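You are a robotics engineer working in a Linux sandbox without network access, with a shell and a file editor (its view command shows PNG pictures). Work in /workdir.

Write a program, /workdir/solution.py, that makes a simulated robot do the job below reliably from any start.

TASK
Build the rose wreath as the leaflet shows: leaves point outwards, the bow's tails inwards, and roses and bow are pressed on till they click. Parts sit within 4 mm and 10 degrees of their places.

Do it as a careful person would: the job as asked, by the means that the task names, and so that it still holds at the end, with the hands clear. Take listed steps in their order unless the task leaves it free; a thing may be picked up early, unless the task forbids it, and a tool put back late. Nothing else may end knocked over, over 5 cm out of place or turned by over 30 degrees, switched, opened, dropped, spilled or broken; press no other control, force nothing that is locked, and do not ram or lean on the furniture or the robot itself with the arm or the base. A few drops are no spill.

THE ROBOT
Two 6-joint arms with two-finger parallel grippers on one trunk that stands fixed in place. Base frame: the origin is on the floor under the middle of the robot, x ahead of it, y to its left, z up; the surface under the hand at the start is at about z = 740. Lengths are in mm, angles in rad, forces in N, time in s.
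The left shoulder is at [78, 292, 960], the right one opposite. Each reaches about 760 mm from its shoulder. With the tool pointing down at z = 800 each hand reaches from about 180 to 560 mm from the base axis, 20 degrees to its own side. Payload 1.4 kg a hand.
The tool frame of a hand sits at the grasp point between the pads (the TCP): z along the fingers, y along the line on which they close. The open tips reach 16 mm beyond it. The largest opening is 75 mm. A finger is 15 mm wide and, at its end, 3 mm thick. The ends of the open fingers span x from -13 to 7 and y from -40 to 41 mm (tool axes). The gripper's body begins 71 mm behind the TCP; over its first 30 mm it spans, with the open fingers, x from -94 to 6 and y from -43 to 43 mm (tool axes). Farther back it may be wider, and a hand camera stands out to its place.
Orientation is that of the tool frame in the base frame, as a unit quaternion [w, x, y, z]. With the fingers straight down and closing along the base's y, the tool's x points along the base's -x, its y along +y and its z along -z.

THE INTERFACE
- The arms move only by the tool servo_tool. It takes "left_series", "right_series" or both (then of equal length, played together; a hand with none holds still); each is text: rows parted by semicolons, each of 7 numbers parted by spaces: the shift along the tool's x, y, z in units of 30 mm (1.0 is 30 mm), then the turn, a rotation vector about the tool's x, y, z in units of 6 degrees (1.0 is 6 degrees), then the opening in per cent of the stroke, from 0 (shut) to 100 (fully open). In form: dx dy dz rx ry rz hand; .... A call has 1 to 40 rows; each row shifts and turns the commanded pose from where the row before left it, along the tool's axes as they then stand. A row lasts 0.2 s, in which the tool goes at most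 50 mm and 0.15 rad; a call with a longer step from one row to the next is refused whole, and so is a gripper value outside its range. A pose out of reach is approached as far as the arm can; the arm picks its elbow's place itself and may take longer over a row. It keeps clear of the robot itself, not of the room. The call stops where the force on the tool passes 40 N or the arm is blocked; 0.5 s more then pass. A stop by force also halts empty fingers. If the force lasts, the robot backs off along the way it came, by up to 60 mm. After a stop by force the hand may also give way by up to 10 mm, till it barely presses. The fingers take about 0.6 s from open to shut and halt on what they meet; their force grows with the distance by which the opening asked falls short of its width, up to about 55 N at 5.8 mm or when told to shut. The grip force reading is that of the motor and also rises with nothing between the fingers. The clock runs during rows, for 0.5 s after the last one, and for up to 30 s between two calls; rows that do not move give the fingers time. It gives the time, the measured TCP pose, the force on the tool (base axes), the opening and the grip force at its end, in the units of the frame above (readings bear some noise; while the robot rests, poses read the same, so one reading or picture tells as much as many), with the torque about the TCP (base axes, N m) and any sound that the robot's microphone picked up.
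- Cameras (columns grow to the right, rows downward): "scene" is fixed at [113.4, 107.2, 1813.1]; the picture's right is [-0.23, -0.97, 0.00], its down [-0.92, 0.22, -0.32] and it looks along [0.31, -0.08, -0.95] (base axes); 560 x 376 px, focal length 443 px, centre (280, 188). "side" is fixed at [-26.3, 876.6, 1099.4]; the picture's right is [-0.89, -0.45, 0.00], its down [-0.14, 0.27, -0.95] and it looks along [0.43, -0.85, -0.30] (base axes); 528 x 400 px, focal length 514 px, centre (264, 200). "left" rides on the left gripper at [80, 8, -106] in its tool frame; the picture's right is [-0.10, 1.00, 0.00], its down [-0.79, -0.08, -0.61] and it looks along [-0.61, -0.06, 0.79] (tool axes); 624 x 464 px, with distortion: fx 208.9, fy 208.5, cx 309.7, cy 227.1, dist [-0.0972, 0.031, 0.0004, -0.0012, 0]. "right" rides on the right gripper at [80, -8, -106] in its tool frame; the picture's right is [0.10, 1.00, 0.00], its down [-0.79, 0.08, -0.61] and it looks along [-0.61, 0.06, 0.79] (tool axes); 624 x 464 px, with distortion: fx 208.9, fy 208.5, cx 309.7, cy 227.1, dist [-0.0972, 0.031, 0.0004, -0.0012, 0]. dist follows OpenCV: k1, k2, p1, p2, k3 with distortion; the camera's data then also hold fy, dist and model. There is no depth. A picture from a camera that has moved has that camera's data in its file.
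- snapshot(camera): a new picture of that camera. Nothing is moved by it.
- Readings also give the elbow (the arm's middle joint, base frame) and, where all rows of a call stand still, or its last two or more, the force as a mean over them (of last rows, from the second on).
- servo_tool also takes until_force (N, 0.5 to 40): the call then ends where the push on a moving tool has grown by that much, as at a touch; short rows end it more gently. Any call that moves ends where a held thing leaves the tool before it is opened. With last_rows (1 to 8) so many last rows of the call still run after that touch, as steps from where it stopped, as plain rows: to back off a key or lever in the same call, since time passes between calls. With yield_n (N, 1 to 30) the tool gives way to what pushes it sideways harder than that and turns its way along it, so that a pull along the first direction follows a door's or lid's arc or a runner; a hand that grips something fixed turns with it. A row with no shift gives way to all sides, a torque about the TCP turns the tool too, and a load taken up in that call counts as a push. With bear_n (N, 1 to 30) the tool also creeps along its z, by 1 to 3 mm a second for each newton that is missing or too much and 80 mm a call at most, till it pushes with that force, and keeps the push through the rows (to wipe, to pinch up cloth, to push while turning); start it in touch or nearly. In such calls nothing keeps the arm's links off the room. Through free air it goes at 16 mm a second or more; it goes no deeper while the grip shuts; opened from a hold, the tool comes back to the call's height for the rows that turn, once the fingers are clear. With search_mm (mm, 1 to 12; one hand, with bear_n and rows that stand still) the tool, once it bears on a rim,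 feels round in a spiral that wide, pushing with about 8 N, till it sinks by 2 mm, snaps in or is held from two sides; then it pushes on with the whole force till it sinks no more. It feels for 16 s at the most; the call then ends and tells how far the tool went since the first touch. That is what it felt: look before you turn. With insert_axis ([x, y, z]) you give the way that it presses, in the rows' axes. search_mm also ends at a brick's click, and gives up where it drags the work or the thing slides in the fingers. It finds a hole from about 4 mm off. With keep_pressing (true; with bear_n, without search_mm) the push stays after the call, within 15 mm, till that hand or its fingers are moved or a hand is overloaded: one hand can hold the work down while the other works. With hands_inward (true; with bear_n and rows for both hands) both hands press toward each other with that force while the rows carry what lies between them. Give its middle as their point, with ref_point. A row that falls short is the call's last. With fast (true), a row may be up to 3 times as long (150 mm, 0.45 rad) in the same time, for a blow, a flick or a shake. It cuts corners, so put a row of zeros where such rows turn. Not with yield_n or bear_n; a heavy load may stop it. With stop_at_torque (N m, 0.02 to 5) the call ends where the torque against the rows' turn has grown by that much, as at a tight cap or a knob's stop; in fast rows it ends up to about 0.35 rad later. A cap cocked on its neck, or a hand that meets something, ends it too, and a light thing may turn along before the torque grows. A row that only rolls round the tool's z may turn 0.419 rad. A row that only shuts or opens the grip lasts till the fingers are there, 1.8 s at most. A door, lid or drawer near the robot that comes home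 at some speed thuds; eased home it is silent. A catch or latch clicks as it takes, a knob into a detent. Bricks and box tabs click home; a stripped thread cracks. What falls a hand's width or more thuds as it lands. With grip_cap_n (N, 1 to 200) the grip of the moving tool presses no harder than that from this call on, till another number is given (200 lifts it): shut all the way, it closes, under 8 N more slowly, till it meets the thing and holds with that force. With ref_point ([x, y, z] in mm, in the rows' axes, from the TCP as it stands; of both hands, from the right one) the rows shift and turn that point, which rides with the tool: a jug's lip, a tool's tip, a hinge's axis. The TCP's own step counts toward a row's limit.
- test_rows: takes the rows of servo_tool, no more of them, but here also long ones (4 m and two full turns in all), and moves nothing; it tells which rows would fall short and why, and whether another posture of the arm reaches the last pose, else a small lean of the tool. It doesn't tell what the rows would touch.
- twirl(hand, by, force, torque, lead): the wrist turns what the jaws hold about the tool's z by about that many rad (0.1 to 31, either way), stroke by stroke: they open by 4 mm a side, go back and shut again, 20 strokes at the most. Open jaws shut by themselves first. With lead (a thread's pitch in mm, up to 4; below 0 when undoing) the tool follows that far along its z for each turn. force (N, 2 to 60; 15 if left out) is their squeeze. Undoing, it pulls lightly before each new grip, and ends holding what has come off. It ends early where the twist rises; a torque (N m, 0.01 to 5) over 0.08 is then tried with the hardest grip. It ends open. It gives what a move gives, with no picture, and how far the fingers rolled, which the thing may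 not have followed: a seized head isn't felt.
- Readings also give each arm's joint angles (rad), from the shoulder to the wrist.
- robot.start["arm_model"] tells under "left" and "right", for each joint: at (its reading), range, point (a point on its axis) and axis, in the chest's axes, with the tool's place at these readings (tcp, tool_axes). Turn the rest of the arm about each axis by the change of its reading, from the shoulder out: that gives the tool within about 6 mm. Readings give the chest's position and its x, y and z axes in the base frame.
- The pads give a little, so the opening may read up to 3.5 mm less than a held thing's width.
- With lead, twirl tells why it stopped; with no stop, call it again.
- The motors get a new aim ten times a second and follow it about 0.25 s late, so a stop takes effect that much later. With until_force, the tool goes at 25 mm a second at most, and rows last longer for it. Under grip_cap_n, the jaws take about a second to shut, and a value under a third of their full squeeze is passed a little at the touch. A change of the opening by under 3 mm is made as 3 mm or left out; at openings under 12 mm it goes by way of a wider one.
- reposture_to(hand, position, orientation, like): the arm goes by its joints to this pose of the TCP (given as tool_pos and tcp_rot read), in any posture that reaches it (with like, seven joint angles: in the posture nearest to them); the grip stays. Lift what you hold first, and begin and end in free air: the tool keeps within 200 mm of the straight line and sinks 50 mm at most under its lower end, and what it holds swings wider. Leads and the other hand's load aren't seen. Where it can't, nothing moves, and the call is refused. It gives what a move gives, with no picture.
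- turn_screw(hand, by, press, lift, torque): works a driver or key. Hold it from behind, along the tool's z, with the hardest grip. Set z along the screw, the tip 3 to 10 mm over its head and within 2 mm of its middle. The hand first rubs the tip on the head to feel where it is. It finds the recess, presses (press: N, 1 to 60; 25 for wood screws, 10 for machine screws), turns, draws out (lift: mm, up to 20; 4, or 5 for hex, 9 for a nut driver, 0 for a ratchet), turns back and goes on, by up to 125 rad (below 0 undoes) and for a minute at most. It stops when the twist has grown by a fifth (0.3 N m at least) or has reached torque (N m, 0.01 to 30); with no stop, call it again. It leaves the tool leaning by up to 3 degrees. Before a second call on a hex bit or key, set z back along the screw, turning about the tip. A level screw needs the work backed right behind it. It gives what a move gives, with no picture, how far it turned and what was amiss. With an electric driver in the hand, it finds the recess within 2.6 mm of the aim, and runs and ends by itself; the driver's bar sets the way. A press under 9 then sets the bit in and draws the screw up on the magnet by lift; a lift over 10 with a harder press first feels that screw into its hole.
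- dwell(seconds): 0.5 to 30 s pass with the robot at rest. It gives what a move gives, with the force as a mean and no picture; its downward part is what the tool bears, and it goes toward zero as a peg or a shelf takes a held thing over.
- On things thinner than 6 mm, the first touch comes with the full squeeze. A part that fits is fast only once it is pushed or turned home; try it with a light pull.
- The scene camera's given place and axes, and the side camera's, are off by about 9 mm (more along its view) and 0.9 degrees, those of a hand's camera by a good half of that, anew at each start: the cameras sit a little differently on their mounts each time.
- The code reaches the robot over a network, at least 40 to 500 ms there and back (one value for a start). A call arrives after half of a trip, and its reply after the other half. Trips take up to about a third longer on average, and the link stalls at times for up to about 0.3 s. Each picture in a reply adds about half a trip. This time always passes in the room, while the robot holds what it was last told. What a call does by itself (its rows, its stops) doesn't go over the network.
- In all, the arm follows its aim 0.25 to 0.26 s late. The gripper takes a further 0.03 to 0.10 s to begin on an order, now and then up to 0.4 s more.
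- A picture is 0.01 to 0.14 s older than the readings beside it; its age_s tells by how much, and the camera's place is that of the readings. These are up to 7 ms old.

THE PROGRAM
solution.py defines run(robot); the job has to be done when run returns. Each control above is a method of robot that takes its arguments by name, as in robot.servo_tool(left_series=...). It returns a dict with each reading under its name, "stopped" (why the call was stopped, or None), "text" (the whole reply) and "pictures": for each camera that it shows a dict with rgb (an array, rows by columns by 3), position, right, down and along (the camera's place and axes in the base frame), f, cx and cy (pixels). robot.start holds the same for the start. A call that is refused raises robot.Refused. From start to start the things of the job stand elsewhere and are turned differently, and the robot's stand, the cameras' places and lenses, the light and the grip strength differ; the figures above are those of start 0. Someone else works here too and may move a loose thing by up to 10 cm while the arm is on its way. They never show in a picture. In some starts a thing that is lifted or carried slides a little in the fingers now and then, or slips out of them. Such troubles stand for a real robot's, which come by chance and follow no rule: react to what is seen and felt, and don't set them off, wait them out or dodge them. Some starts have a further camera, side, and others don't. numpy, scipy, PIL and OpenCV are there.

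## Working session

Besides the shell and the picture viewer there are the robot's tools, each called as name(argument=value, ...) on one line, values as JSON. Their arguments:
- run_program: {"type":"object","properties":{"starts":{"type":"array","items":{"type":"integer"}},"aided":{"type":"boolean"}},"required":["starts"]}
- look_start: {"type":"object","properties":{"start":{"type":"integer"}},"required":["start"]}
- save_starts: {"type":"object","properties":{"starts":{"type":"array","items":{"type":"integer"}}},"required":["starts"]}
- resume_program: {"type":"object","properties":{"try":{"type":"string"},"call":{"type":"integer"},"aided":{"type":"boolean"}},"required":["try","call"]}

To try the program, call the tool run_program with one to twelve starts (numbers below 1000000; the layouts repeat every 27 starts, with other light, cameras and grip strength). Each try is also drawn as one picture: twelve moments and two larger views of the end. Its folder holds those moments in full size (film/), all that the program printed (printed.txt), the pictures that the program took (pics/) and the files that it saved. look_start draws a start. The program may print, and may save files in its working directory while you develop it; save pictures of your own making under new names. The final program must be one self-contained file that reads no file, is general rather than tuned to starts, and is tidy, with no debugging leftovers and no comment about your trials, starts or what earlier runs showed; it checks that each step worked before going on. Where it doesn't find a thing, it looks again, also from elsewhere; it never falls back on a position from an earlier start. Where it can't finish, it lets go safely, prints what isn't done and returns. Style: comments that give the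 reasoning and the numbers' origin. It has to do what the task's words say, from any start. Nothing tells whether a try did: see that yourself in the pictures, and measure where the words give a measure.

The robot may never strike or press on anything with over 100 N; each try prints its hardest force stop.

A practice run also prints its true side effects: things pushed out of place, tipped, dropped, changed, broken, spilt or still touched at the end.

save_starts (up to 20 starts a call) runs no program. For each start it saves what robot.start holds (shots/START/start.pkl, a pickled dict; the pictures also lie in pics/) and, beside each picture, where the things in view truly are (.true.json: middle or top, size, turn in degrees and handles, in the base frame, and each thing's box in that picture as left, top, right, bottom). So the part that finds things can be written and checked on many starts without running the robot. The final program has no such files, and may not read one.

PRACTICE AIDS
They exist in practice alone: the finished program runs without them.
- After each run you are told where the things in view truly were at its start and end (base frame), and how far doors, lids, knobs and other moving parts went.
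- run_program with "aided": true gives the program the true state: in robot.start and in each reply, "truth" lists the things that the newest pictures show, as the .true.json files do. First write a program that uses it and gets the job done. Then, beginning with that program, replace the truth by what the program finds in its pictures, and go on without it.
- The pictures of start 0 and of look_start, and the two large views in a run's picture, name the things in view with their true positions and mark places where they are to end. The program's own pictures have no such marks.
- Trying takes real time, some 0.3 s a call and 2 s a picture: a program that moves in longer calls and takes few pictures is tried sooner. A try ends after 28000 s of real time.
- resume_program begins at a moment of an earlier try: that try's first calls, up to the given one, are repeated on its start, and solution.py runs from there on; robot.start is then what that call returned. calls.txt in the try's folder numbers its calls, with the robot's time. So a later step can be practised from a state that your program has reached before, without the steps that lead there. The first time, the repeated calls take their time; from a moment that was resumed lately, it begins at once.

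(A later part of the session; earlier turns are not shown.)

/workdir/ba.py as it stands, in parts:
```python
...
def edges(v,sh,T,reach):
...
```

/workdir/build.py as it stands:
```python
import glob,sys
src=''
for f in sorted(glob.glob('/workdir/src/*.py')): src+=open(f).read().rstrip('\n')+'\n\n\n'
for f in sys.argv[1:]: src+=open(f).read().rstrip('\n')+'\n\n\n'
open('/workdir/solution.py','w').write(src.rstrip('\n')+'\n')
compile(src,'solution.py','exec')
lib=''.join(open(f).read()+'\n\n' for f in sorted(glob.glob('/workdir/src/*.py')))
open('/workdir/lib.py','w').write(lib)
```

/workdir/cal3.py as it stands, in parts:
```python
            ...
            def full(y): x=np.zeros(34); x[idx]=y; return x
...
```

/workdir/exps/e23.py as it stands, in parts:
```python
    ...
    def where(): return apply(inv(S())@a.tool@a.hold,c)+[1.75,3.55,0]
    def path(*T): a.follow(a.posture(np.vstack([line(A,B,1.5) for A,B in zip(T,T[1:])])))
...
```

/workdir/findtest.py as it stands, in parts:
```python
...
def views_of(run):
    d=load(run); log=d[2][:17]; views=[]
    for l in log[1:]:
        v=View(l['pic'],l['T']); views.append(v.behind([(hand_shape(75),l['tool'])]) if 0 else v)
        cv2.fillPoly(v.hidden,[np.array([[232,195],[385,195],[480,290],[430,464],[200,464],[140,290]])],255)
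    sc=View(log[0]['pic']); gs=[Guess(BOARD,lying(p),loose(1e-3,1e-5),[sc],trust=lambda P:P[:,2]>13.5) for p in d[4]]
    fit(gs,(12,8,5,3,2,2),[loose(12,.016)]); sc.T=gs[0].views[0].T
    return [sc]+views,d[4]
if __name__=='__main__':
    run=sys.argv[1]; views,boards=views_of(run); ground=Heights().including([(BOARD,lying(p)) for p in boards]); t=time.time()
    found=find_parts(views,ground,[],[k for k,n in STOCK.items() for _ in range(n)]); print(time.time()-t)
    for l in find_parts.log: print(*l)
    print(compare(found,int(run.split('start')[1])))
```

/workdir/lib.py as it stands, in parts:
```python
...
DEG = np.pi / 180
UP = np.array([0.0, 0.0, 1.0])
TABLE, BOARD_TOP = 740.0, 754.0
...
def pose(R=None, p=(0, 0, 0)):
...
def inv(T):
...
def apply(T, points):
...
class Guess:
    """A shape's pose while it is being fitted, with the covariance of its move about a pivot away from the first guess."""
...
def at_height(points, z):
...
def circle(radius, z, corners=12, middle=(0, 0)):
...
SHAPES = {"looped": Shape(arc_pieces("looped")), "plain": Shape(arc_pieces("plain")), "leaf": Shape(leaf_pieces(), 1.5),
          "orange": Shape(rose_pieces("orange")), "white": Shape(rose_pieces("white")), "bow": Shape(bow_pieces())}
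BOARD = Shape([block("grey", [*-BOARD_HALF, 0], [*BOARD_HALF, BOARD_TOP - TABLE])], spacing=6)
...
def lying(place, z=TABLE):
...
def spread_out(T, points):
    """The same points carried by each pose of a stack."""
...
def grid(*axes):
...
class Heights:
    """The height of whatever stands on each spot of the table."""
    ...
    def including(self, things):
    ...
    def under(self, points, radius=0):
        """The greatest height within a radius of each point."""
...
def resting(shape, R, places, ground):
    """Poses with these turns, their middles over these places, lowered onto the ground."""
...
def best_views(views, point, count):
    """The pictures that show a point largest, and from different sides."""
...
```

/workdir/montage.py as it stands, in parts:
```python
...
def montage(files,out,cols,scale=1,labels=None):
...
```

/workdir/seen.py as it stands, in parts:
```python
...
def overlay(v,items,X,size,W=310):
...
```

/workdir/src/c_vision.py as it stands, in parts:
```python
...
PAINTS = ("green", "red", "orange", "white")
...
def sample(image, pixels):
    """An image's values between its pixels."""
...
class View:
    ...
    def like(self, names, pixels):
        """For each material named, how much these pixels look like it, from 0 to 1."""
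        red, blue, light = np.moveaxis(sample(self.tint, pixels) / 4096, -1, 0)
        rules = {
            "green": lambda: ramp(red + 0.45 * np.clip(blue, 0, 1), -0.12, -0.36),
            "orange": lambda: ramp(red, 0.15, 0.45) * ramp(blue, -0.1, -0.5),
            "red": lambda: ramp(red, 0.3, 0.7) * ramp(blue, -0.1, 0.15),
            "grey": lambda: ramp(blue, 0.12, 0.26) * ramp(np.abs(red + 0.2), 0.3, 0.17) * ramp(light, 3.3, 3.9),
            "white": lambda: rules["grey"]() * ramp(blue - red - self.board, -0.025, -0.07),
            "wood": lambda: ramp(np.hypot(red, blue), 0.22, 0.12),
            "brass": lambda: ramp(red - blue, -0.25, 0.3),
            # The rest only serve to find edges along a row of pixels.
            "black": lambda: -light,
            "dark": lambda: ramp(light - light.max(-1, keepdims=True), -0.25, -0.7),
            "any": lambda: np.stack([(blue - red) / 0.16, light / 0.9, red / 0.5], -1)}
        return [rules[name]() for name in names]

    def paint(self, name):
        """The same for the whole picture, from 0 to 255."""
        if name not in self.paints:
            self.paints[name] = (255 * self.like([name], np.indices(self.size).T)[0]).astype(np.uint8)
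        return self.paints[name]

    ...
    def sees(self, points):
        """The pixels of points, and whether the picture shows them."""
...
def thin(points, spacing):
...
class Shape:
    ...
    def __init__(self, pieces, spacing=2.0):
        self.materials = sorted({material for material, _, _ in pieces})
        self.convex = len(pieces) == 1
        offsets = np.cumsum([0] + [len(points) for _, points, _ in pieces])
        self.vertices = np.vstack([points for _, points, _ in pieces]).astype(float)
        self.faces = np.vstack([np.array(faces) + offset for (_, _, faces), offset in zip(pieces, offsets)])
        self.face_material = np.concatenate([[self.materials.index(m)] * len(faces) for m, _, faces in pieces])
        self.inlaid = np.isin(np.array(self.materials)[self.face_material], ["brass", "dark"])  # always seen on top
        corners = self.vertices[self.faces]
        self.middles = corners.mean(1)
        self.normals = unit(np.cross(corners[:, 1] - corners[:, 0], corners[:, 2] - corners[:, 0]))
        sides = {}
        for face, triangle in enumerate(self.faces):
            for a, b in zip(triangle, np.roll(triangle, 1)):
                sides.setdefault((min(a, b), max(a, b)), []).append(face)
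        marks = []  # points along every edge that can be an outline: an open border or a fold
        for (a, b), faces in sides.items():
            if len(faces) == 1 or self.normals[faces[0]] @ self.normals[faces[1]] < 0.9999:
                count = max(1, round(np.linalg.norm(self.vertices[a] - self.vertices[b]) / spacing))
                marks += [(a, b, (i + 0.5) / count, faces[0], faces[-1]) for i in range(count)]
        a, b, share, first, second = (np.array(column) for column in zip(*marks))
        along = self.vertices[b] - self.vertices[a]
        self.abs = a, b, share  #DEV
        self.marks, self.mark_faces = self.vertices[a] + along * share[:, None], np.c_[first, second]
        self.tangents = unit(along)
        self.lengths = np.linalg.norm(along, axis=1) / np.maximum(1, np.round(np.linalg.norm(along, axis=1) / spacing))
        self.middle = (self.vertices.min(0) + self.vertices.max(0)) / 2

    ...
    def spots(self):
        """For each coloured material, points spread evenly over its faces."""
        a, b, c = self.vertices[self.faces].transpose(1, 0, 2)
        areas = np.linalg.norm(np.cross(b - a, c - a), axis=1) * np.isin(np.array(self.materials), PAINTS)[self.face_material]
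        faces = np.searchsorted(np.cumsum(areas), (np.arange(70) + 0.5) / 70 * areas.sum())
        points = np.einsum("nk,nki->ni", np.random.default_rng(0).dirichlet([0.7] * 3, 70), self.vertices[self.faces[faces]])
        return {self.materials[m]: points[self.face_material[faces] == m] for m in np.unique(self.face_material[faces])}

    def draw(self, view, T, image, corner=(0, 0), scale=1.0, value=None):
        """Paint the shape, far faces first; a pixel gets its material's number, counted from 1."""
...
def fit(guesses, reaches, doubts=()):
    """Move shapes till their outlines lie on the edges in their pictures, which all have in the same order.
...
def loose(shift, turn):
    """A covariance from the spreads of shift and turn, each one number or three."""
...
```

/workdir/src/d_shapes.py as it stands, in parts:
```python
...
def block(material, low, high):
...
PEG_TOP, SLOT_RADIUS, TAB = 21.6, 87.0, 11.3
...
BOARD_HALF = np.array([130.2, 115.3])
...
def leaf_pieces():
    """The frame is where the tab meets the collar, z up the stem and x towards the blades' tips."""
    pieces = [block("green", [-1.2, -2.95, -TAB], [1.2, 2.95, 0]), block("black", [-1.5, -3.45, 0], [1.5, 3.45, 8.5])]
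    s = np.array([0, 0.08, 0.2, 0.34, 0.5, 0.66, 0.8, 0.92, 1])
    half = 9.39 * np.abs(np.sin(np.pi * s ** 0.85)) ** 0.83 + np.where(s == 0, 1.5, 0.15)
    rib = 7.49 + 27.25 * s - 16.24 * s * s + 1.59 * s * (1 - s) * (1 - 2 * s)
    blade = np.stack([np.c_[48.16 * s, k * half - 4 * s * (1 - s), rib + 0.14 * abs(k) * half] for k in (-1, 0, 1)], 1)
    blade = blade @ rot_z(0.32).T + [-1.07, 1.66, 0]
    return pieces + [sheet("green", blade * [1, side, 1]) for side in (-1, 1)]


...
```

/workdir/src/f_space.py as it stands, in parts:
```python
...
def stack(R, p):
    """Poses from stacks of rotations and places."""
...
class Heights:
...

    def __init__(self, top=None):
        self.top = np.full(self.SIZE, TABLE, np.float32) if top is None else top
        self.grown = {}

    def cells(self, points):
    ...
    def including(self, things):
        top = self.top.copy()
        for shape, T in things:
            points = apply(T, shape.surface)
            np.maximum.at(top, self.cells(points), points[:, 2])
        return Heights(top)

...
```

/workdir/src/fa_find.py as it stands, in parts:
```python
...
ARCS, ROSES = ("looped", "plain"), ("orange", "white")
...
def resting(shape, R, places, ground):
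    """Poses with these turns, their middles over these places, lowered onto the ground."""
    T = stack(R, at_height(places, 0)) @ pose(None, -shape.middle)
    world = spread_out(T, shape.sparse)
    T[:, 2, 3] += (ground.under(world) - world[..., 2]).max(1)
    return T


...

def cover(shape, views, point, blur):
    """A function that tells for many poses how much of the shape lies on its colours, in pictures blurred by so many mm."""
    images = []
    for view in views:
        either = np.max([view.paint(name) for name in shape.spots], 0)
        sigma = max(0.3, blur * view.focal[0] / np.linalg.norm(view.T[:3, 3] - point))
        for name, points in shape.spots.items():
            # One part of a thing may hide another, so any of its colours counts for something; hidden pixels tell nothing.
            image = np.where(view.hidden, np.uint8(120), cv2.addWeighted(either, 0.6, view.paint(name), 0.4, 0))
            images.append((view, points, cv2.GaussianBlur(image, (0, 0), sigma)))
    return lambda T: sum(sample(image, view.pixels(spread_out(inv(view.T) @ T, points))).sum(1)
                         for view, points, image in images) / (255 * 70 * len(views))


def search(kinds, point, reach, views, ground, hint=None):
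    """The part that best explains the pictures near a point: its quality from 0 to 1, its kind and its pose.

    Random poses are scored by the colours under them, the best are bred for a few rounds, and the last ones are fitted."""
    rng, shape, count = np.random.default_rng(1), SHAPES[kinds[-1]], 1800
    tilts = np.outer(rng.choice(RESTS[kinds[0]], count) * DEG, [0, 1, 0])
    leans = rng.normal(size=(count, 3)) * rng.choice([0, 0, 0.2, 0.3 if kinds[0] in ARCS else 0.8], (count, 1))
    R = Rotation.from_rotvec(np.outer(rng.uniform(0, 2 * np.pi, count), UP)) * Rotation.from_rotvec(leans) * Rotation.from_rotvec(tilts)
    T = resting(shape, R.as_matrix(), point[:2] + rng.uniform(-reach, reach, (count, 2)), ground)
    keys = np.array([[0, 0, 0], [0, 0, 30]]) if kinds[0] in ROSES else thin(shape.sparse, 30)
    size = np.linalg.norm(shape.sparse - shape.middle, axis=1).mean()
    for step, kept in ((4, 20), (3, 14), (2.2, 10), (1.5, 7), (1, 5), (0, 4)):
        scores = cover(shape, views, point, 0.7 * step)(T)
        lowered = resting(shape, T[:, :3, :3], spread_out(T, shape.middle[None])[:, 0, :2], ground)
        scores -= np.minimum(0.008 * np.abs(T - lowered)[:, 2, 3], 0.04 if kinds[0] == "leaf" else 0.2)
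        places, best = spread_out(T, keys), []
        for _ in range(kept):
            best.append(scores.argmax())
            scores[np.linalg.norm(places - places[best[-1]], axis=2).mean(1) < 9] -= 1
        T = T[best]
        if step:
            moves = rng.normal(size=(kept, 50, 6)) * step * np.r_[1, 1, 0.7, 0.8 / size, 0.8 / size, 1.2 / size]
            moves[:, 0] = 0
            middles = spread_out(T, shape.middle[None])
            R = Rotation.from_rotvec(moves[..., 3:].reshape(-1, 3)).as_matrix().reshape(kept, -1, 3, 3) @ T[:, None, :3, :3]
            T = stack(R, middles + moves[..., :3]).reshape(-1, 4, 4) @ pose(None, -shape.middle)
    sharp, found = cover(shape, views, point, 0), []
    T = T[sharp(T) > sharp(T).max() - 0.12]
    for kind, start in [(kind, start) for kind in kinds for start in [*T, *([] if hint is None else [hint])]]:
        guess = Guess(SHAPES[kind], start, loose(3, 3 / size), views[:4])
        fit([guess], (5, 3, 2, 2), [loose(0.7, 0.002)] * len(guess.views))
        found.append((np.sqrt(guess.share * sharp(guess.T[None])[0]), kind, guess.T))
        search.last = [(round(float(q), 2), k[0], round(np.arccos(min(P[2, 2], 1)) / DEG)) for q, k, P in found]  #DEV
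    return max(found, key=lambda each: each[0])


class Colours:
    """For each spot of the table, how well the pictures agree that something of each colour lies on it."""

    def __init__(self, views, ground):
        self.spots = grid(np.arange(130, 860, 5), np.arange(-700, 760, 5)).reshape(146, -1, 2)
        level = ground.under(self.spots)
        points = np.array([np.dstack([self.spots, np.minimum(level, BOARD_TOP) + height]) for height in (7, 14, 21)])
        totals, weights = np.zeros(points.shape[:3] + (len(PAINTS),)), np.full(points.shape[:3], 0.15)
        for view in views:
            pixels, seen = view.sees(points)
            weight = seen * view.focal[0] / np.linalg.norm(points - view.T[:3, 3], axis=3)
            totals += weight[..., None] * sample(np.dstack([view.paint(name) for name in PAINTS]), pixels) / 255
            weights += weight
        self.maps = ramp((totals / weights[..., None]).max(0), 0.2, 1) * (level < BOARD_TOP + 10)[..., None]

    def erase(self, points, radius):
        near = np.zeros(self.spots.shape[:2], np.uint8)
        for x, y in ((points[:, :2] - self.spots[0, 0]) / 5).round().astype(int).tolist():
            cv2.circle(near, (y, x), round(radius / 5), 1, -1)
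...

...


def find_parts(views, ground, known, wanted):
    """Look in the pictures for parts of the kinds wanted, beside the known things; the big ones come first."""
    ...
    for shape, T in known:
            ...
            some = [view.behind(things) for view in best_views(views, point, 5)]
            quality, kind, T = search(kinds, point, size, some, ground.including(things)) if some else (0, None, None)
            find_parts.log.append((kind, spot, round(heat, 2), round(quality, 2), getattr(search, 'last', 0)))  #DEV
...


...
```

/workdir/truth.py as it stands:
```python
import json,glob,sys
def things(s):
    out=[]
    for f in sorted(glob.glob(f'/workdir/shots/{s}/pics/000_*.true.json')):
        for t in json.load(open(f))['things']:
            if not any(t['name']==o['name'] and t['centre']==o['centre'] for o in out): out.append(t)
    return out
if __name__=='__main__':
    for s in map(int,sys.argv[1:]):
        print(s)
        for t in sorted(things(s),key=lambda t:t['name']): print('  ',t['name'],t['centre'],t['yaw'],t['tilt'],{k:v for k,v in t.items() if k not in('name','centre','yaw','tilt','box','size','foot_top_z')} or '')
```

View /workdir/tmp/seen.png

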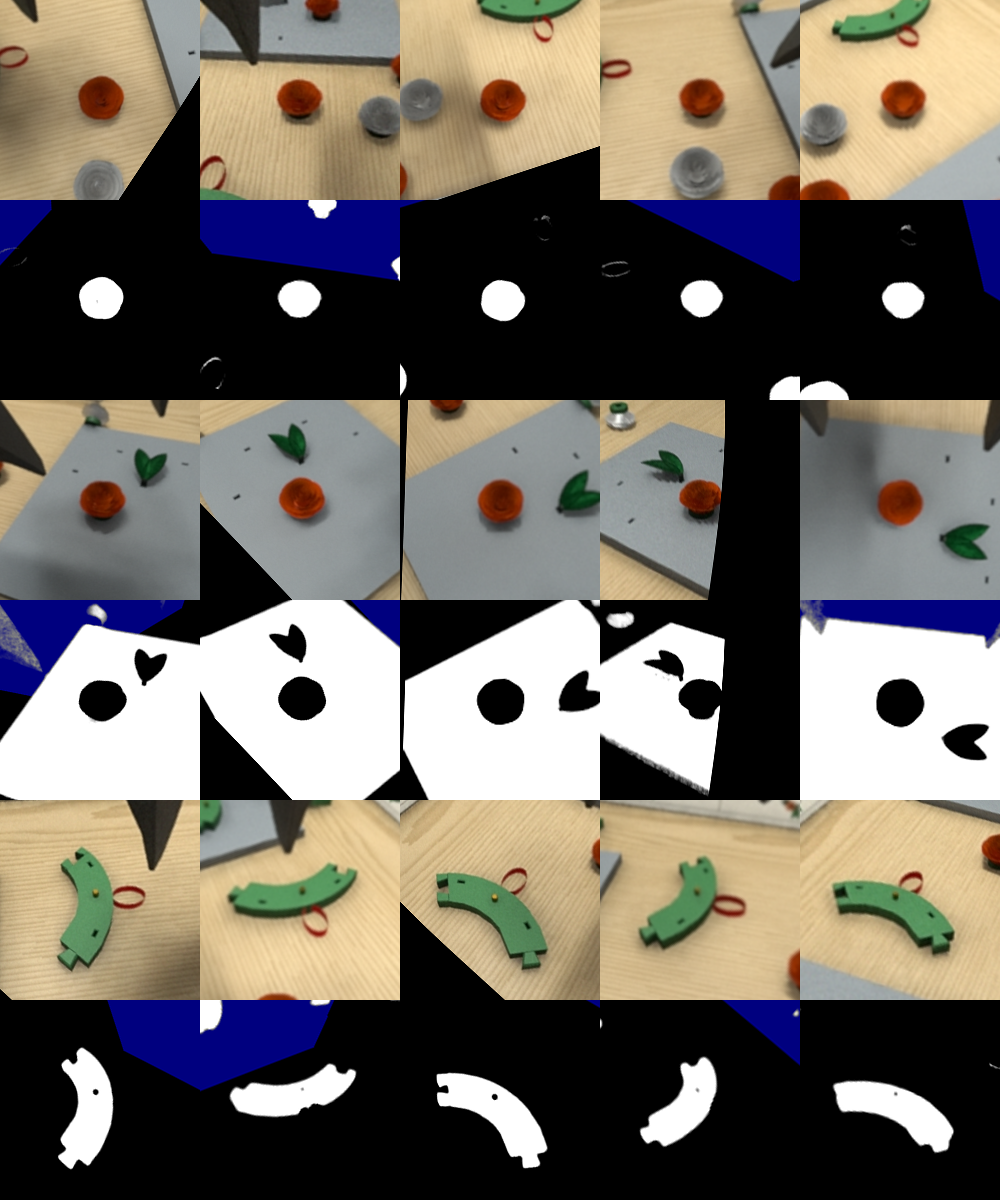

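```bash
cd /workdir && python3 - <<'EOF'
s=open('src/fa_find.py').read()
a=s.index('def cover('); b=s.index('def search(')
s=s[:a]+'''def cover(shape, views, point, blur):
    """A function that rates many poses at once, in pictures blurred by so many mm.

    Half is for the shape lying on its colours, and half for their ending where it does, in twelve directions."""
    corners, ways, layers = thin(shape.vertices[np.unique(shape.faces[shape.painted])], 6), circle(1, 0)[:, :2].astype(np.float32), []
    for view in views:
        scale = view.focal[0] / np.linalg.norm(view.T[:3, 3] - point)
        either = np.max([view.paint(name) for name in shape.spots], 0)
        # One piece of a thing may hide another, so any of its colours counts for something; hidden pixels tell nothing.
        images = [either] + [cv2.addWeighted(either, 0.6, view.paint(name), 0.4, 0) for name in shape.spots]
        images = [cv2.GaussianBlur(np.where(view.hidden, np.uint8(110), image), (0, 0), max(0.3, blur * scale)) for image in images]
        layers.append((view, images, ways * ((1 + blur) * scale + 0.7)))

    def score(T):
        total = 0
        for view, (either, *images), steps in layers:
            local = inv(view.T) @ T
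            total += sum(sample(image, view.pixels(spread_out(local, points))).sum(1) for image, points in zip(images, shape.spots.values())) / 70
            pixels = view.pixels(spread_out(local, corners)).astype(np.float32)
            ends = np.take_along_axis(pixels, (ways @ pixels.transpose(0, 2, 1)).argmax(2)[..., None], 1)
            total += (sample(either, ends - steps) - sample(either, ends + steps)).mean(1)
        return total / (2 * 255 * len(views))

    return score


'''+s[b:]
s=s.replace('fit([guess], (5, 3, 2, 2), [loose(0.7, 0.002)] * len(guess.views))','fit([guess], (6, 4, 3, 2, 2), [loose(0.7, 0.002)] * len(guess.views))')
s=s.replace('T = T[sharp(T) > sharp(T).max() - 0.12]','T = T[sharp(T) > sharp(T).max() - 0.07]')
open('src/fa_find.py','w').write(s)
s=open('src/c_vision.py').read()
s=s.replace("* np.isin(np.array(self.materials), PAINTS)[self.face_material]","* self.painted")
s=s.replace('''        corners = self.vertices[self.faces]
        self.middles''','''        self.painted = np.isin(np.array(self.materials)[self.face_material], PAINTS)
        corners = self.vertices[self.faces]
        self.middles''')
s=s.replace('''    def paint(self, name):''','''    def board_tints(self, points):
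        """How much bluer than the table the grey at these points is."""
        pixels, seen = self.sees(points)
        red, blue, _ = sample(self.tint, pixels).T / 4096
        return (blue - red)[seen & (self.like(["grey"], pixels)[0] > 0.9)]

    def paint(self, name):''')
open('src/c_vision.py','w').write(s)
s=open('findtest.py').read()
s=s.replace("    return [sc]+views,d[4]","""    P=np.vstack([apply(lying(p),at_height(grid(np.arange(-120,121,8),np.arange(-105,106,8)),14)) for p in d[4]])
    for grp in ([sc],views[:8],views[8:]):
        t=[v.board_tints(P) for v in grp]; m=np.median(np.concatenate(t))
        for v,x in zip(grp,t): v.board=m
        if '-v' in sys.argv: print(round(m,3),[(int(1000*(np.median(x)-m)),int(1000*(np.percentile(x,5)-m))) for x in t if len(x)>50])
    return [sc]+views,d[4]""")
s=s.replace("    for l in find_parts.log: print(*l)","    for l in find_parts.log: print(*l[:4],' '.join('%d%s%d'%(100*q,k,t) for q,k,t in l[4]))")
open('findtest.py','w').write(s)
EOF
python3 build.py && export OMP_NUM_THREADS=1; python3 findtest.py 012_start8 -v| sed "s/np.float64//g; s/[(),']//g"
```

```text
0.452 [0 -12]
0.473 [-4 -23 9 -2 6 -3 4 -13 -1 -12 -6 -18 -5 -18]
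0.464 [-7 -19 4 -9 -1 -12 0 -23 2 -18 10 -3 0 -18]
17.95012140274048
plain [525 215] 0.83 0.73 62l11 60l11 59l13 52l11 73p11 72p11 70p12 60p11
plain [415 210] 0.75 0.77 65l1 77p1
plain [315 215] 0.65 0.84 66l0 84p1
plain [445   5] 0.65 0.7 65l2 65l0 69p2 70p1
plain [505   5] 0.47 0.69 65l1 69p1
plain [ 440 -310] 0.4 0.22 15l34 16l26 17l35 16l43 18p34 20p28 22p34 18p43
plain [ 220 -275] 0.36 0.13 11l23 10l7 9l23 8l14 13p25 12p8 11p24 9p14
plain [260  -5] 0.32 0.09 6l24 4l22 8l7 8l7 5p21 4p21 9p7 9p6
bow [230 200] 0.77 0.75 75b9
orange [ 395 -120] 0.84 0.77 77o0 52o52 49o156 56o166
orange [ 370 -275] 0.83 0.51 44o138 46o166 36o58 51o20
orange [ 270 -165] 0.82 0.75 75o1
orange [ 265 -690] 0.57 0.25 21o28 23o9 25o162 24o9
orange [ 235 -670] 0.36 0.21 21o18 21o174 21o24 20o67
orange [ 275 -665] 0.25 0.3 28o8 24o177 30o135 23o23
orange [ 230 -700] 0.24 0.26 26o159 23o12 25o9 18o60
white [565 755] 0.72 0.15 15w132 15w103 13w67 13w18
white [315 -95] 0.71 0.77 77w2 52w175 50w51 35w60
white [450 670] 0.7 0.0 0w93 0w33 0w178 0w66
white [430 615] 0.7 0.2 20w61 16w71 11w4 18w67
white [495 650] 0.7 0.0 0w38 0w173 0w83 0w74
white [545 710] 0.7 0.13 2w56 10w42 12w141 13w155
white [490 700] 0.69 0.0 0w147 0w114 0w73 0w155
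leaf [430  10] 0.92 0.42 33l44 35l36 32l39 42l30
leaf [490   0] 0.9 0.42 31l35 28l46 42l32 34l25
leaf [ 440 -310] 0.81 0.54 54l160 39l55
leaf [ 220 -280] 0.77 0.76 76l32
leaf [260  -5] 0.73 0.72 72l34
leaf [460  -5] 0.72 0.34 34l33 34l30 28l52 28l47
leaf [520   5] 0.58 0.42 35l31 42l35 28l136 37l140
leaf [ 530 -215] 0.51 0.29 26l130 28l93 24l125 24l58
leaf [ 600 -410] 0.49 0.31 25l8 24l12 31l25 27l15
n9 off[-5. -3.  0.]
    plain [414.0 211.0 765.0] t0 d[8. 0. 1.] dt0 dy0
    MISSING [looped wreath arc [470.0 -4.0 751.0] 0 leaf sprig [445.0 -306.0 759.0] 4 leaf sprig [468.0 -549.0 742.0] 34 leaf sprig [281.0 -480.0 742.0] 34 wreath rose [374.0 -270.0 770.0] 0 wreath rose [546.0 -209.0 760.0] 63 wreath rose [597.0 -396.0 756.0] 180]
```

```bash
cd /workdir && cat > tmp/t1.py <<'EOF'
import sys; sys.path.insert(0,'/workdir')
from findtest import *
from seen import overlay
views,boards=views_of('012_start8'); ground=Heights().including([(BOARD,lying(p)) for p in boards])
ims=[]
for X,k,T in (((368,-273,770),'orange',pose(None,[368,-273,754])),((440,-310,765),'leaf',None)):
    X=np.array(X,float); vs=best_views(views,X,5); q,_,P=search([k],X,11,vs,ground); print(q,P[:3,3],search.last,ground.under(X))
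    if T is not None:
        g=Guess(SHAPES[k],T,loose(3,.1),vs[:4]); fit([g],(6,4,3,2,2),[loose(.7,.002)]*4); print(g.T[:3,3],g.met/g.shown,[cover(SHAPES[k],vs,X,b)(np.array([g.T,P])) for b in (0,1,3)], resting(SHAPES[k],g.T[None,:3,:3],X[None,:2],ground)[0,:3,3])
    ims+=[overlay(v,[(SHAPES[k],P)],X,90,250) for v in vs]
montage(ims,'/workdir/tmp/seen.png',5)
EOF
python3 tmp/t1.py
```

```text
0.7276674178704731 [ 367.63 -274.98  753.8 ] [(0.42, 'o', 145), (0.44, 'o', 140), (0.73, 'o', 1), (0.36, 'o', 57)] 754.0
[ 367.79 -274.93  753.88] [0.75 0.91 0.94 0.85] [array([0.61, 0.62], dtype=float32), array([0.74, 0.74], dtype=float32), array([0.74, 0.74], dtype=float32)] [ 367.93 -273.06  754.07]
0.5021516997463266 [ 458.13 -326.19  767.19] [(0.43, 'l', 154), (0.32, 'l', 66), (0.36, 'l', 47), (0.5, 'l', 33)] 754.0
```

View /workdir/tmp/seen.png

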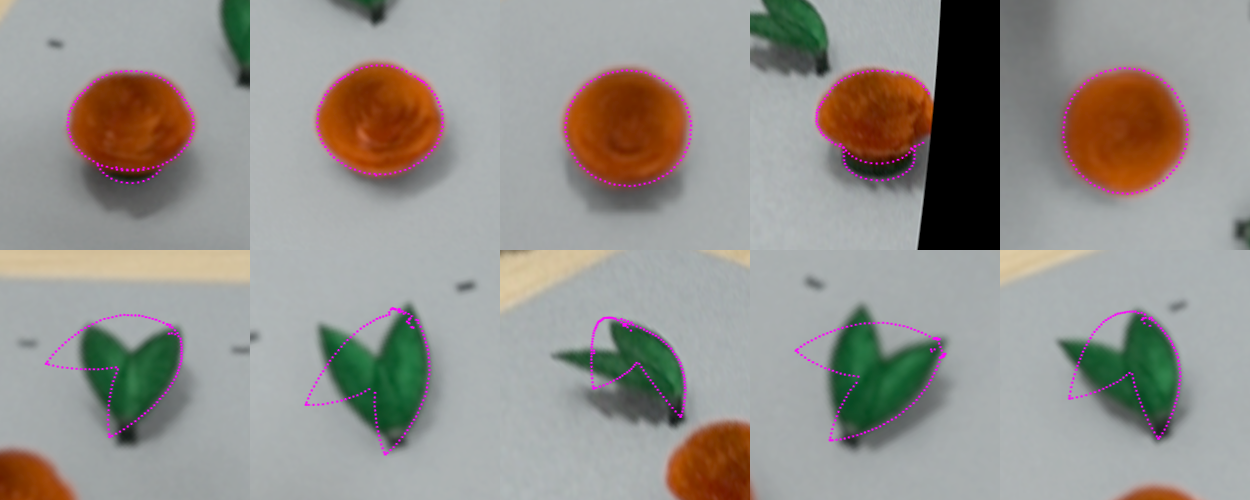

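```bash
cd /workdir && python3 - <<'EOF'
s=open('src/fa_find.py').read()
s=s.replace('''    T[:, 2, 3] += (ground.under(world) - world[..., 2]).max(1)
    return T
''','''    slotted = (shape is SHAPES["leaf"]) & (T[:, 2, 2] > 0.98)  # only a slot keeps a leaf upright
    T[:, 2, 3] += np.where(slotted, ground.under(T[:, :3, 3]) - T[:, 2, 3], (ground.under(world) - world[..., 2]).max(1))
    return T
''')
s=s.replace('''        places, best = spread_out(T, keys), []
''','''        places, tilts, best = spread_out(T, keys), np.arccos(np.clip(T[:, 2, 2], -1, 1)), []
''')
s=s.replace('''            scores[np.linalg.norm(places - places[best[-1]], axis=2).mean(1) < 9] -= 1
''','''            # The survivors are to differ from each other, in their tilts too.
            scores -= np.linalg.norm(places - places[best[-1]], axis=2).mean(1) < 9
            scores -= (np.abs(tilts - tilts[best[-1]]) < 0.5) * (0.2 if kinds[0] in ROSES else 0.02)
''')
s=s.replace('''            T = stack(R, middles + moves[..., :3]).reshape(-1, 4, 4) @ pose(None, -shape.middle)
''','''            T = stack(R, middles + moves[..., :3]).reshape(-1, 4, 4) @ pose(None, -shape.middle)
            if kinds[0] in ARCS:  # an arc may also slide along its ring
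                T = T @ stack(Rotation.from_rotvec(np.outer(rng.permutation(moves[..., 0].ravel()) / 35 * moves.any(2).ravel(), UP)).as_matrix(), 0 * UP)
''')
s=s.replace("(1, 5), (0, 4))","(1, 6), (0, 5))").replace("    T = T[sharp(T) > sharp(T).max() - 0.07]\n","    T = T[sharp(T) > sharp(T).max() - (0.25 if kinds[0] in ROSES else 0.08)]\n")
s=s.replace("search(kinds, point, size, some","search(kinds, point, 35 if kinds is ARCS else size, some")
s=s.replace("    def __init__(self, views, ground):","    def __init__(self, views, ground):").replace("* (level < BOARD_TOP + 10)[..., None]","* ((level < BOARD_TOP + 10) & ground.table[ground.cells(self.spots)])[..., None]")
s=s.replace('''def find_parts(''','''def map_table(views, boards):
    """The heights of the boards and of all tall things: whatever no picture sees the bare top through."""
    ground = Heights().including([(BOARD, lying(place)) for place in boards])
    step, levels = 5, np.arange(0, 330, 15)
    spots = ground.CORNER + ground.CELL * np.moveaxis(np.indices(ground.SIZE // step), 0, 2) * step
    points = np.array([np.dstack([spots, np.full(spots.shape[:2], TABLE + level)]) for level in levels], np.float32)
    empty = np.zeros(points.shape[:3], np.uint8)
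    for view in views:
        bare = np.uint8(255) * (view.paint("wood") > 128)
        for place in boards:
            BOARD.draw(view, lying(place), bare, value=255)
        pixels, seen = view.sees(points)
        empty += seen & (sample(cv2.erode(bare, np.ones((3, 3))), pixels) > 128)
    _, labels, sizes, _ = cv2.connectedComponentsWithStats(cv2.morphologyEx(empty[0], cv2.MORPH_OPEN, np.ones((3, 3))), connectivity=4)
    table = cv2.fillConvexPoly(np.zeros_like(empty[0]), cv2.convexHull(cv2.findNonZero(np.uint8(labels == 1 + sizes[1:, -1].argmax()))), 1)
    tall = np.cumprod(empty == 0, 0).sum(0).astype(np.float32) * levels[1] * table
    tall[spots[..., 0] < boards[:, 0].min() - BOARD_HALF[0] - 40] = 0
    # The parts' own blobs are lower and narrower than this; they are found and mapped one by one.
    tall = cv2.dilate(cv2.morphologyEx(tall * (tall > 50), cv2.MORPH_OPEN, np.ones((3, 3))), np.ones((3, 3)))
    spread = [cv2.resize(image, tuple(ground.SIZE[::-1]), interpolation=cv2.INTER_NEAREST) for image in (tall, table)]
    return Heights(np.maximum(ground.top, TABLE + spread[0]), spread[1] > 0)


def find_parts(''')
open('src/fa_find.py','w').write(s)
s=open('src/f_space.py').read()
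s=s.replace('''    def __init__(self, top=None):
        self.top = np.full(self.SIZE, TABLE, np.float32) if top is None else top
''','''    def __init__(self, top=None, table=None):
        self.top = np.full(self.SIZE, TABLE, np.float32) if top is None else top
        self.table = table  # which spots are within the table's edges
''').replace("return Heights(top)","return Heights(top, self.table)")
open('src/f_space.py','w').write(s)
s=open('src/c_vision.py').read()
s=s.replace('''            "orange": lambda''','''            "tab": lambda: rules["green"](),
            "orange": lambda''')
open('src/c_vision.py','w').write(s)
s=open('src/d_shapes.py').read()
s=s.replace('block("green", [-1.2, -2.95, -TAB]','block("tab", [-1.2, -2.95, -TAB]')
open('src/d_shapes.py','w').write(s)
s=open('findtest.py').read()
s=s.replace("ground=Heights().including([(BOARD,lying(p)) for p in boards]); t=time.time()","t=time.time(); ground=map_table(views,boards); print(time.time()-t)")
s=s.replace("for l in find_parts.log: print(","for l in find_parts.log:\n        if l[3]>.4 or '-v' in sys.argv: print(")
s+='''    H=ground.including([(SHAPES[k],T) for k,T in found]); im=cv2.applyColorMap(np.clip(np.sqrt(H.top-TABLE+.01)*15,0,255).astype(np.uint8),cv2.COLORMAP_JET); im[~H.table]//=3; cv2.imwrite('tmp/h_%s.png'%run,im[::-1,::-1])
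'''
open('findtest.py','w').write(s)
EOF
python3 build.py && export OMP_NUM_THREADS=1; for r in 012_start8 010_start21; do python3 findtest.py $r | sed "s/np.float64//g; s/[(),']//g" > tmp/o_$r.txt & done; wait; cat tmp/o_012_start8.txt tmp/o_010_start21.txt; python3 -c "
import cv2,numpy as np
cv2.imwrite('tmp/seen.png',np.hstack([cv2.imread('tmp/h_%s.png'%r) for r in ('012_start8','010_start21')]))"
```

```text
1.2593562602996826
20.76626420021057
plain [525 215] 0.83 0.74 63l11 61l12 74p11 71p12
plain [415 210] 0.75 0.78 66l1 78p1
plain [315 215] 0.65 0.84 66l0 84p1
plain [445   5] 0.65 0.7 65l0 65l1 69p0 70p1
plain [505   5] 0.47 0.69 65l2 45l30 69p2 53p28
bow [230 200] 0.77 0.75 75b9
orange [ 395 -120] 0.84 0.77 77o0 52o52 52o164 71o8 46o125
orange [ 370 -275] 0.83 0.73 46o166 73o1 62o9 42o131 34o65
orange [ 270 -165] 0.82 0.75 75o1 54o177 43o71 48o144 56o14
white [315 -95] 0.71 0.77 77w2 52w177 47w51 68w12 43w131
white [ 585 -400] 0.65 0.69 69w178 56w149 54w102 44w38 42w61
leaf [430  10] 0.92 0.41 40l39 41l9 33l133 25l71 35l168
leaf [ 440 -310] 0.81 0.85 85l3
leaf [ 220 -280] 0.77 0.78 78l32
leaf [260  -5] 0.73 0.76 76l33 53l165
leaf [520   5] 0.58 0.41 37l26 33l59 41l34 27l95 31l168
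leaf [410  25] 0.46 0.43 42l34 32l139 28l94 43l10 38l10
n12 off[-5. -4.  0.]
    plain [414.0 211.0 765.0] t0 d[8. 0. 1.] dt0 dy0
    MISSING [looped wreath arc [470.0 -4.0 751.0] 0 leaf sprig [468.0 -549.0 742.0] 34 leaf sprig [281.0 -480.0 742.0] 34 wreath rose [546.0 -209.0 760.0] 63]
1.201127052307129
18.724040985107422
plain [515 475] 0.76 0.81 68l0 81p0
plain [590 220] 0.73 0.66 62l1 51l5 47l1 57l5 66p2 56p5 54p1 65p4
plain [450 465] 0.69 0.83 74l1 74l0 83p1 83p0
plain [630 410] 0.68 0.76 57l9 56l8 76p9 74p9
plain [680 450] 0.53 0.68 54l9 49l7 48l10 48l10 68p9 62p8 56p10 64p9
bow [400 315] 0.83 0.73 73b11
orange [ 450 -125] 0.82 0.8 54o178 80o0 43o151 47o54 37o96
orange [ 605 -305] 0.68 0.73 73o178 53o129 33o59 41o25 53o96
orange [ 350 -295] 0.64 0.82 82o178 54o129 63o84 26o43 46o3
white [ 290 -155] 0.68 0.56 56w2 33w38 28w117 38w162 37w154
white [465  70] 0.68 0.73 73w1 42w163 49w24 35w73 35w112
white [660  50] 0.63 0.59 59w4 37w39 36w159 39w131 37w87
leaf [620 400] 0.9 0.49 36l135 31l52 49l30 32l63 43l7
leaf [670 445] 0.89 0.48 24l143 48l7 39l2 31l32 27l78
leaf [ 525 -130] 0.82 0.82 82l3
leaf [570  55] 0.79 0.68 68l33 34l22 42l73 34l38
leaf [ 485 -325] 0.78 0.81 81l32 43l98 32l144 37l46 56l73
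leaf [390  50] 0.72 0.81 81l34
leaf [695 455] 0.61 0.53 52l4 34l32 33l133 53l4 35l43
leaf [600 380] 0.54 0.42 31l72 42l36 24l69 42l21 35l92
n14 off[ -1. -16.   0.]
    plain [495.0 484.0 765.0] t0 d[22.  1.  0.] dt0 dy-1
    plain [633.0 443.0 760.0] t9 d[ -29. -220.   -9.] dt-7 dy88
    plain [428.0 473.0 765.0] t0 d[22.  2. -0.] dt0 dy-1
    bow [398.0 323.0 754.0] t10 d[11.  2.  0.] dt0 dy-1
    orange [621.0 -290.0 756.0] t180 d[-8. -8. -2.] dt-2 dy0
    orange [358.0 -293.0 756.0] t180 d[-8.  3.  0.] dt-1 dy0
    leaf [499.0 -307.0 742.0] t34 d[-9. -2. -1.] dt-2 dy-1
    MISSING [looped wreath arc [588.0 218.0 751.0] 0 plain wreath arc [633.0 443.0 760.0] 9 leaf sprig [549.0 -246.0 750.0] 62]
```

View /workdir/tmp/seen.png

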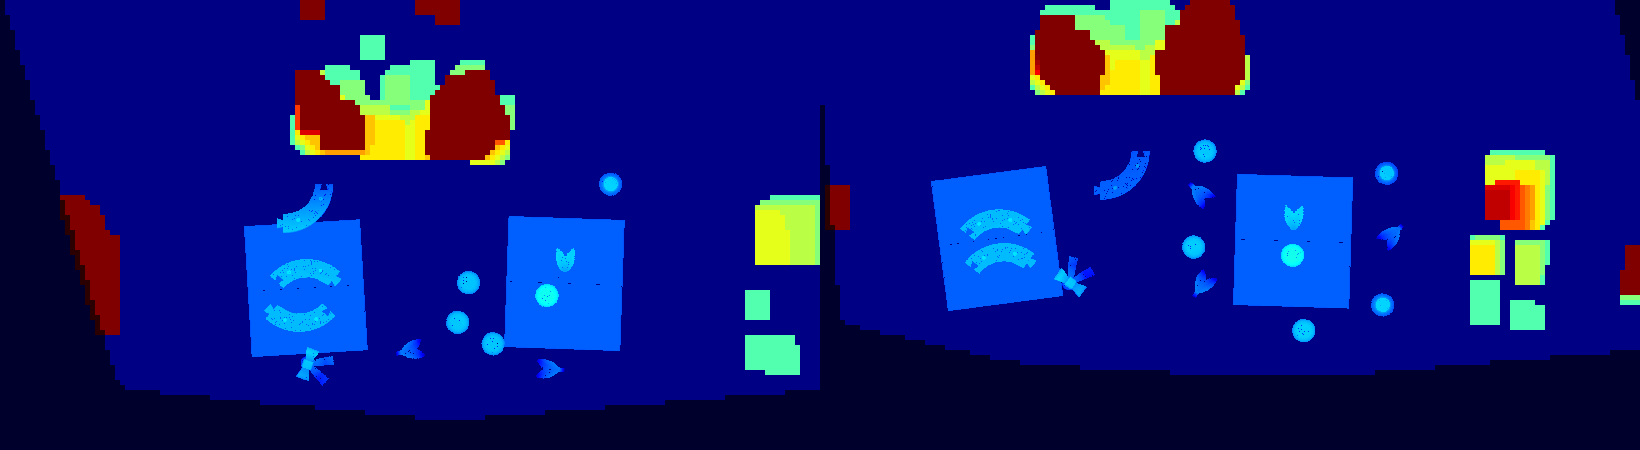

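```bash
cd /workdir && cat > tmp/t1.py <<'EOF'
import sys; sys.path.insert(0,'/workdir')
from findtest import *
from seen import overlay
views,boards=views_of('012_start8'); ground=Heights().including([(BOARD,lying(p)) for p in boards])
ims=[]
for X,k in (((464,-5,750),'looped'),((408,208,765),'plain')):
    X=np.array(X,float); vs=best_views(views,X,5); q,_,P=search([k],X,35,vs,ground); print(q,P[:3,3],search.last,ground.under(X))
    ims+=[overlay(v,[(SHAPES[k],P)],X,170,380) for v in vs[:3]]
montage(ims,'/workdir/tmp/seen.png',3)
EOF
python3 tmp/t1.py
```

```text
0.6005640764013132 [473.06  77.38 739.45] [(0.6, 'l', 1)] 740.0
0.8155675846754473 [342.56 205.56 755.11] [(0.82, 'p', 0), (0.81, 'p', 1)] 754.0
```

View /workdir/tmp/seen.png

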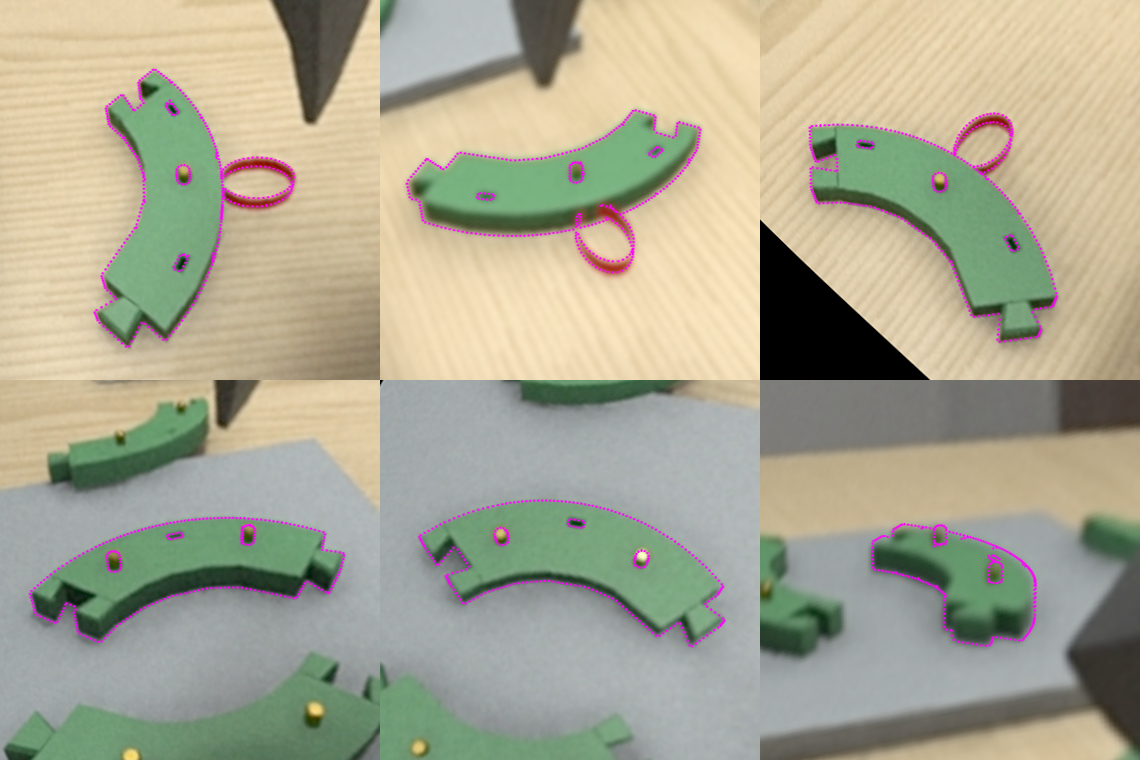

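```bash
cd /workdir && python3 - <<'EOF'
s=open('src/fa_find.py').read()
a=s.index('    for kind, start in [(kind'); b=s.index('class Colours')
s=s[:a]+'''    for kind in kinds:
        guesses = [Guess(SHAPES[kind], start, loose(3, 3 / size), views[:4]) for start in [*T, *([] if hint is None else [hint])]]
        for guess in guesses:
            fit([guess], (6, 4, 3, 2, 2), [loose(0.7, 0.002)] * len(guess.views))
        qualities = np.sqrt([guess.share for guess in guesses] * np.maximum(sharp(np.array([guess.T for guess in guesses])), 0))
        found.append((qualities.max(), guesses[qualities.argmax()], kind))
        search.last = [(round(float(q), 2), kind[0], round(np.arccos(min(g.T[2, 2], 1)) / DEG)) for q, g in zip(qualities, guesses)]  #DEV
    # Two kinds of arc differ only in pegs, slots and loop: the right one has more of its outline on edges.
    _, guess, kind = max(found, key=lambda each: each[1].met.sum())
    return max(each[0] for each in found), kind, guess.T


'''+s[b:]
s=s.replace('''    tall = cv2.dilate(cv2.morphologyEx(tall * (tall > 50), cv2.MORPH_OPEN, np.ones((3, 3))), np.ones((3, 3)))
''','''    tall = cv2.morphologyEx(tall * (tall > 50), cv2.MORPH_OPEN, np.ones((3, 3)))
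    # Wood-coloured print lets a picture see through a thing, so dents are filled.
    tall = cv2.dilate(np.where(tall > 0, cv2.morphologyEx(tall, cv2.MORPH_CLOSE, np.ones((1, 25))), 0), np.ones((3, 3)))
''')
open('src/fa_find.py','w').write(s)
s=open('src/f_space.py').read()
s=s.replace("return Heights(top, self.table)","return Heights(cv2.morphologyEx(top, cv2.MORPH_CLOSE, np.ones((2, 2))) if 0 else np.maximum(top, cv2.medianBlur(top, 3)), self.table)").replace("cv2.morphologyEx(top, cv2.MORPH_CLOSE, np.ones((2, 2))) if 0 else ","")
open('src/f_space.py','w').write(s)
EOF
python3 build.py && export OMP_NUM_THREADS=1; for r in 012_start8 010_start21; do python3 findtest.py $r | sed "s/np.float64//g; s/[(),']//g" > tmp/o_$r.txt & done; wait; tail -n 12 tmp/o_012_start8.txt;  tail -n 14 tmp/o_010_start21.txt
```

```text
1.1173036098480225
1.0748670101165771Traceback (most recent call last):
  File "/workdir/findtest.py", line 32, in <module>
    found=find_parts(views,ground,[],[k for k,n in STOCK.items() for _ in range(n)]); print(time.time()-t)
  File "/workdir/lib.py", line 1175, in find_parts
    quality, kind, T = search(kinds, point, 35 if kinds is ARCS else size, some, ground.including(things)) if some else (0, None, None)
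                                                                                 ~~~~~~~~~~~~~~~~^^^^^^^^
  File "/workdir/lib.py", line 985, in including
    return Heights(np.maximum(top, cv2.medianBlur(top, 3)), self.table)
                                   ~~~~~~~~~~~~~~^^^^^^^^
cv2.error: OpenCV(4.12.0) /io/opencv/modules/imgproc/src/median_blur.simd.hpp:887: error: (-210:Unsupported format or combination of formats)  in function 'medianBlur'

Traceback (most recent call last):
  File "/workdir/findtest.py", line 32, in <module>
    found=find_parts(views,ground,[],[k for k,n in STOCK.items() for _ in range(n)]); print(time.time()-t)
  File "/workdir/lib.py", line 1175, in find_parts
    quality, kind, T = search(kinds, point, 35 if kinds is ARCS else size, some, ground.including(things)) if some else (0, None, None)
                                                                                 ~~~~~~~~~~~~~~~~^^^^^^^^
  File "/workdir/lib.py", line 985, in including
    return Heights(np.maximum(top, cv2.medianBlur(top, 3)), self.table)
                                   ~~~~~~~~~~~~~~^^^^^^^^
cv2.error: OpenCV(4.12.0) /io/opencv/modules/imgproc/src/median_blur.simd.hpp:887: error: (-210:Unsupported format or combination of formats)  in function 'medianBlur'
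```

```bash
cd /workdir && sed -i 's/return Heights(np.maximum(ground.top, TABLE + spread\[0\]), spread\[1\] > 0)/return Heights(np.maximum(ground.top, TABLE + spread[0]).astype(np.float32), spread[1] > 0)/' src/fa_find.py && python3 build.py && export OMP_NUM_THREADS=1; for r in 012_start8 010_start21; do python3 findtest.py $r 2>&1 | sed "s/np.float64//g; s/[(),']//g" > tmp/o_$r.txt & done; wait; tail -n 12 tmp/o_012_start8.txt;  tail -n 14 tmp/o_010_start21.txt
```

```text
orange [ 395 -120] 0.84 0.77 77o0 52o52 52o164 71o8 46o125
orange [ 370 -275] 0.83 0.73 46o166 73o1 62o9 42o131 34o65
orange [ 270 -165] 0.82 0.75 75o1 54o177 43o71 48o144 56o14
white [315 -95] 0.71 0.77 77w2 52w177 47w51 68w12 43w131
white [ 585 -400] 0.65 0.69 69w178 56w149 54w102 44w38 42w61
leaf [ 440 -310] 0.81 0.85 85l3
leaf [ 220 -280] 0.77 0.78 78l32
leaf [260  -5] 0.73 0.76 76l33 53l165
leaf [ 275 -485] 0.41 0.46 21l78 46l35 16l112
n13 off[-5. -4. -0.]
    plain [414.0 211.0 765.0] t0 d[8. 0. 1.] dt0 dy0
    MISSING [leaf sprig [468.0 -549.0 742.0] 34 leaf sprig [281.0 -480.0 742.0] 34 wreath rose [546.0 -209.0 760.0] 63]
leaf [ 525 -130] 0.82 0.82 82l3
leaf [570  55] 0.79 0.68 68l33 34l22 42l73 34l38
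leaf [ 485 -325] 0.78 0.81 81l32 42l98 32l144 37l46 56l73
leaf [390  50] 0.72 0.81 81l34
n15 off[  2. -16.   0.]
    plain [495.0 484.0 765.0] t0 d[19.  1.  0.] dt0 dy-1
    plain [428.0 473.0 765.0] t0 d[18.  2. -0.] dt0 dy-1
    plain [633.0 443.0 760.0] t9 d[ 8. -1.  2.] dt0 dy-2
    bow [398.0 323.0 754.0] t10 d[8. 2. 0.] dt0 dy-1
    orange [621.0 -290.0 756.0] t180 d[-11.  -8.  -2.] dt-2 dy0
    orange [358.0 -293.0 756.0] t180 d[-11.   3.   0.] dt-1 dy0
    white [302.0 -138.0 756.0] t0 d[-7.  6.  1.] dt2 dy0
    leaf [499.0 -307.0 742.0] t34 d[-12.  -2.  -1.] dt-2 dy-1
    MISSING [leaf sprig [549.0 -246.0 750.0] 62]
```

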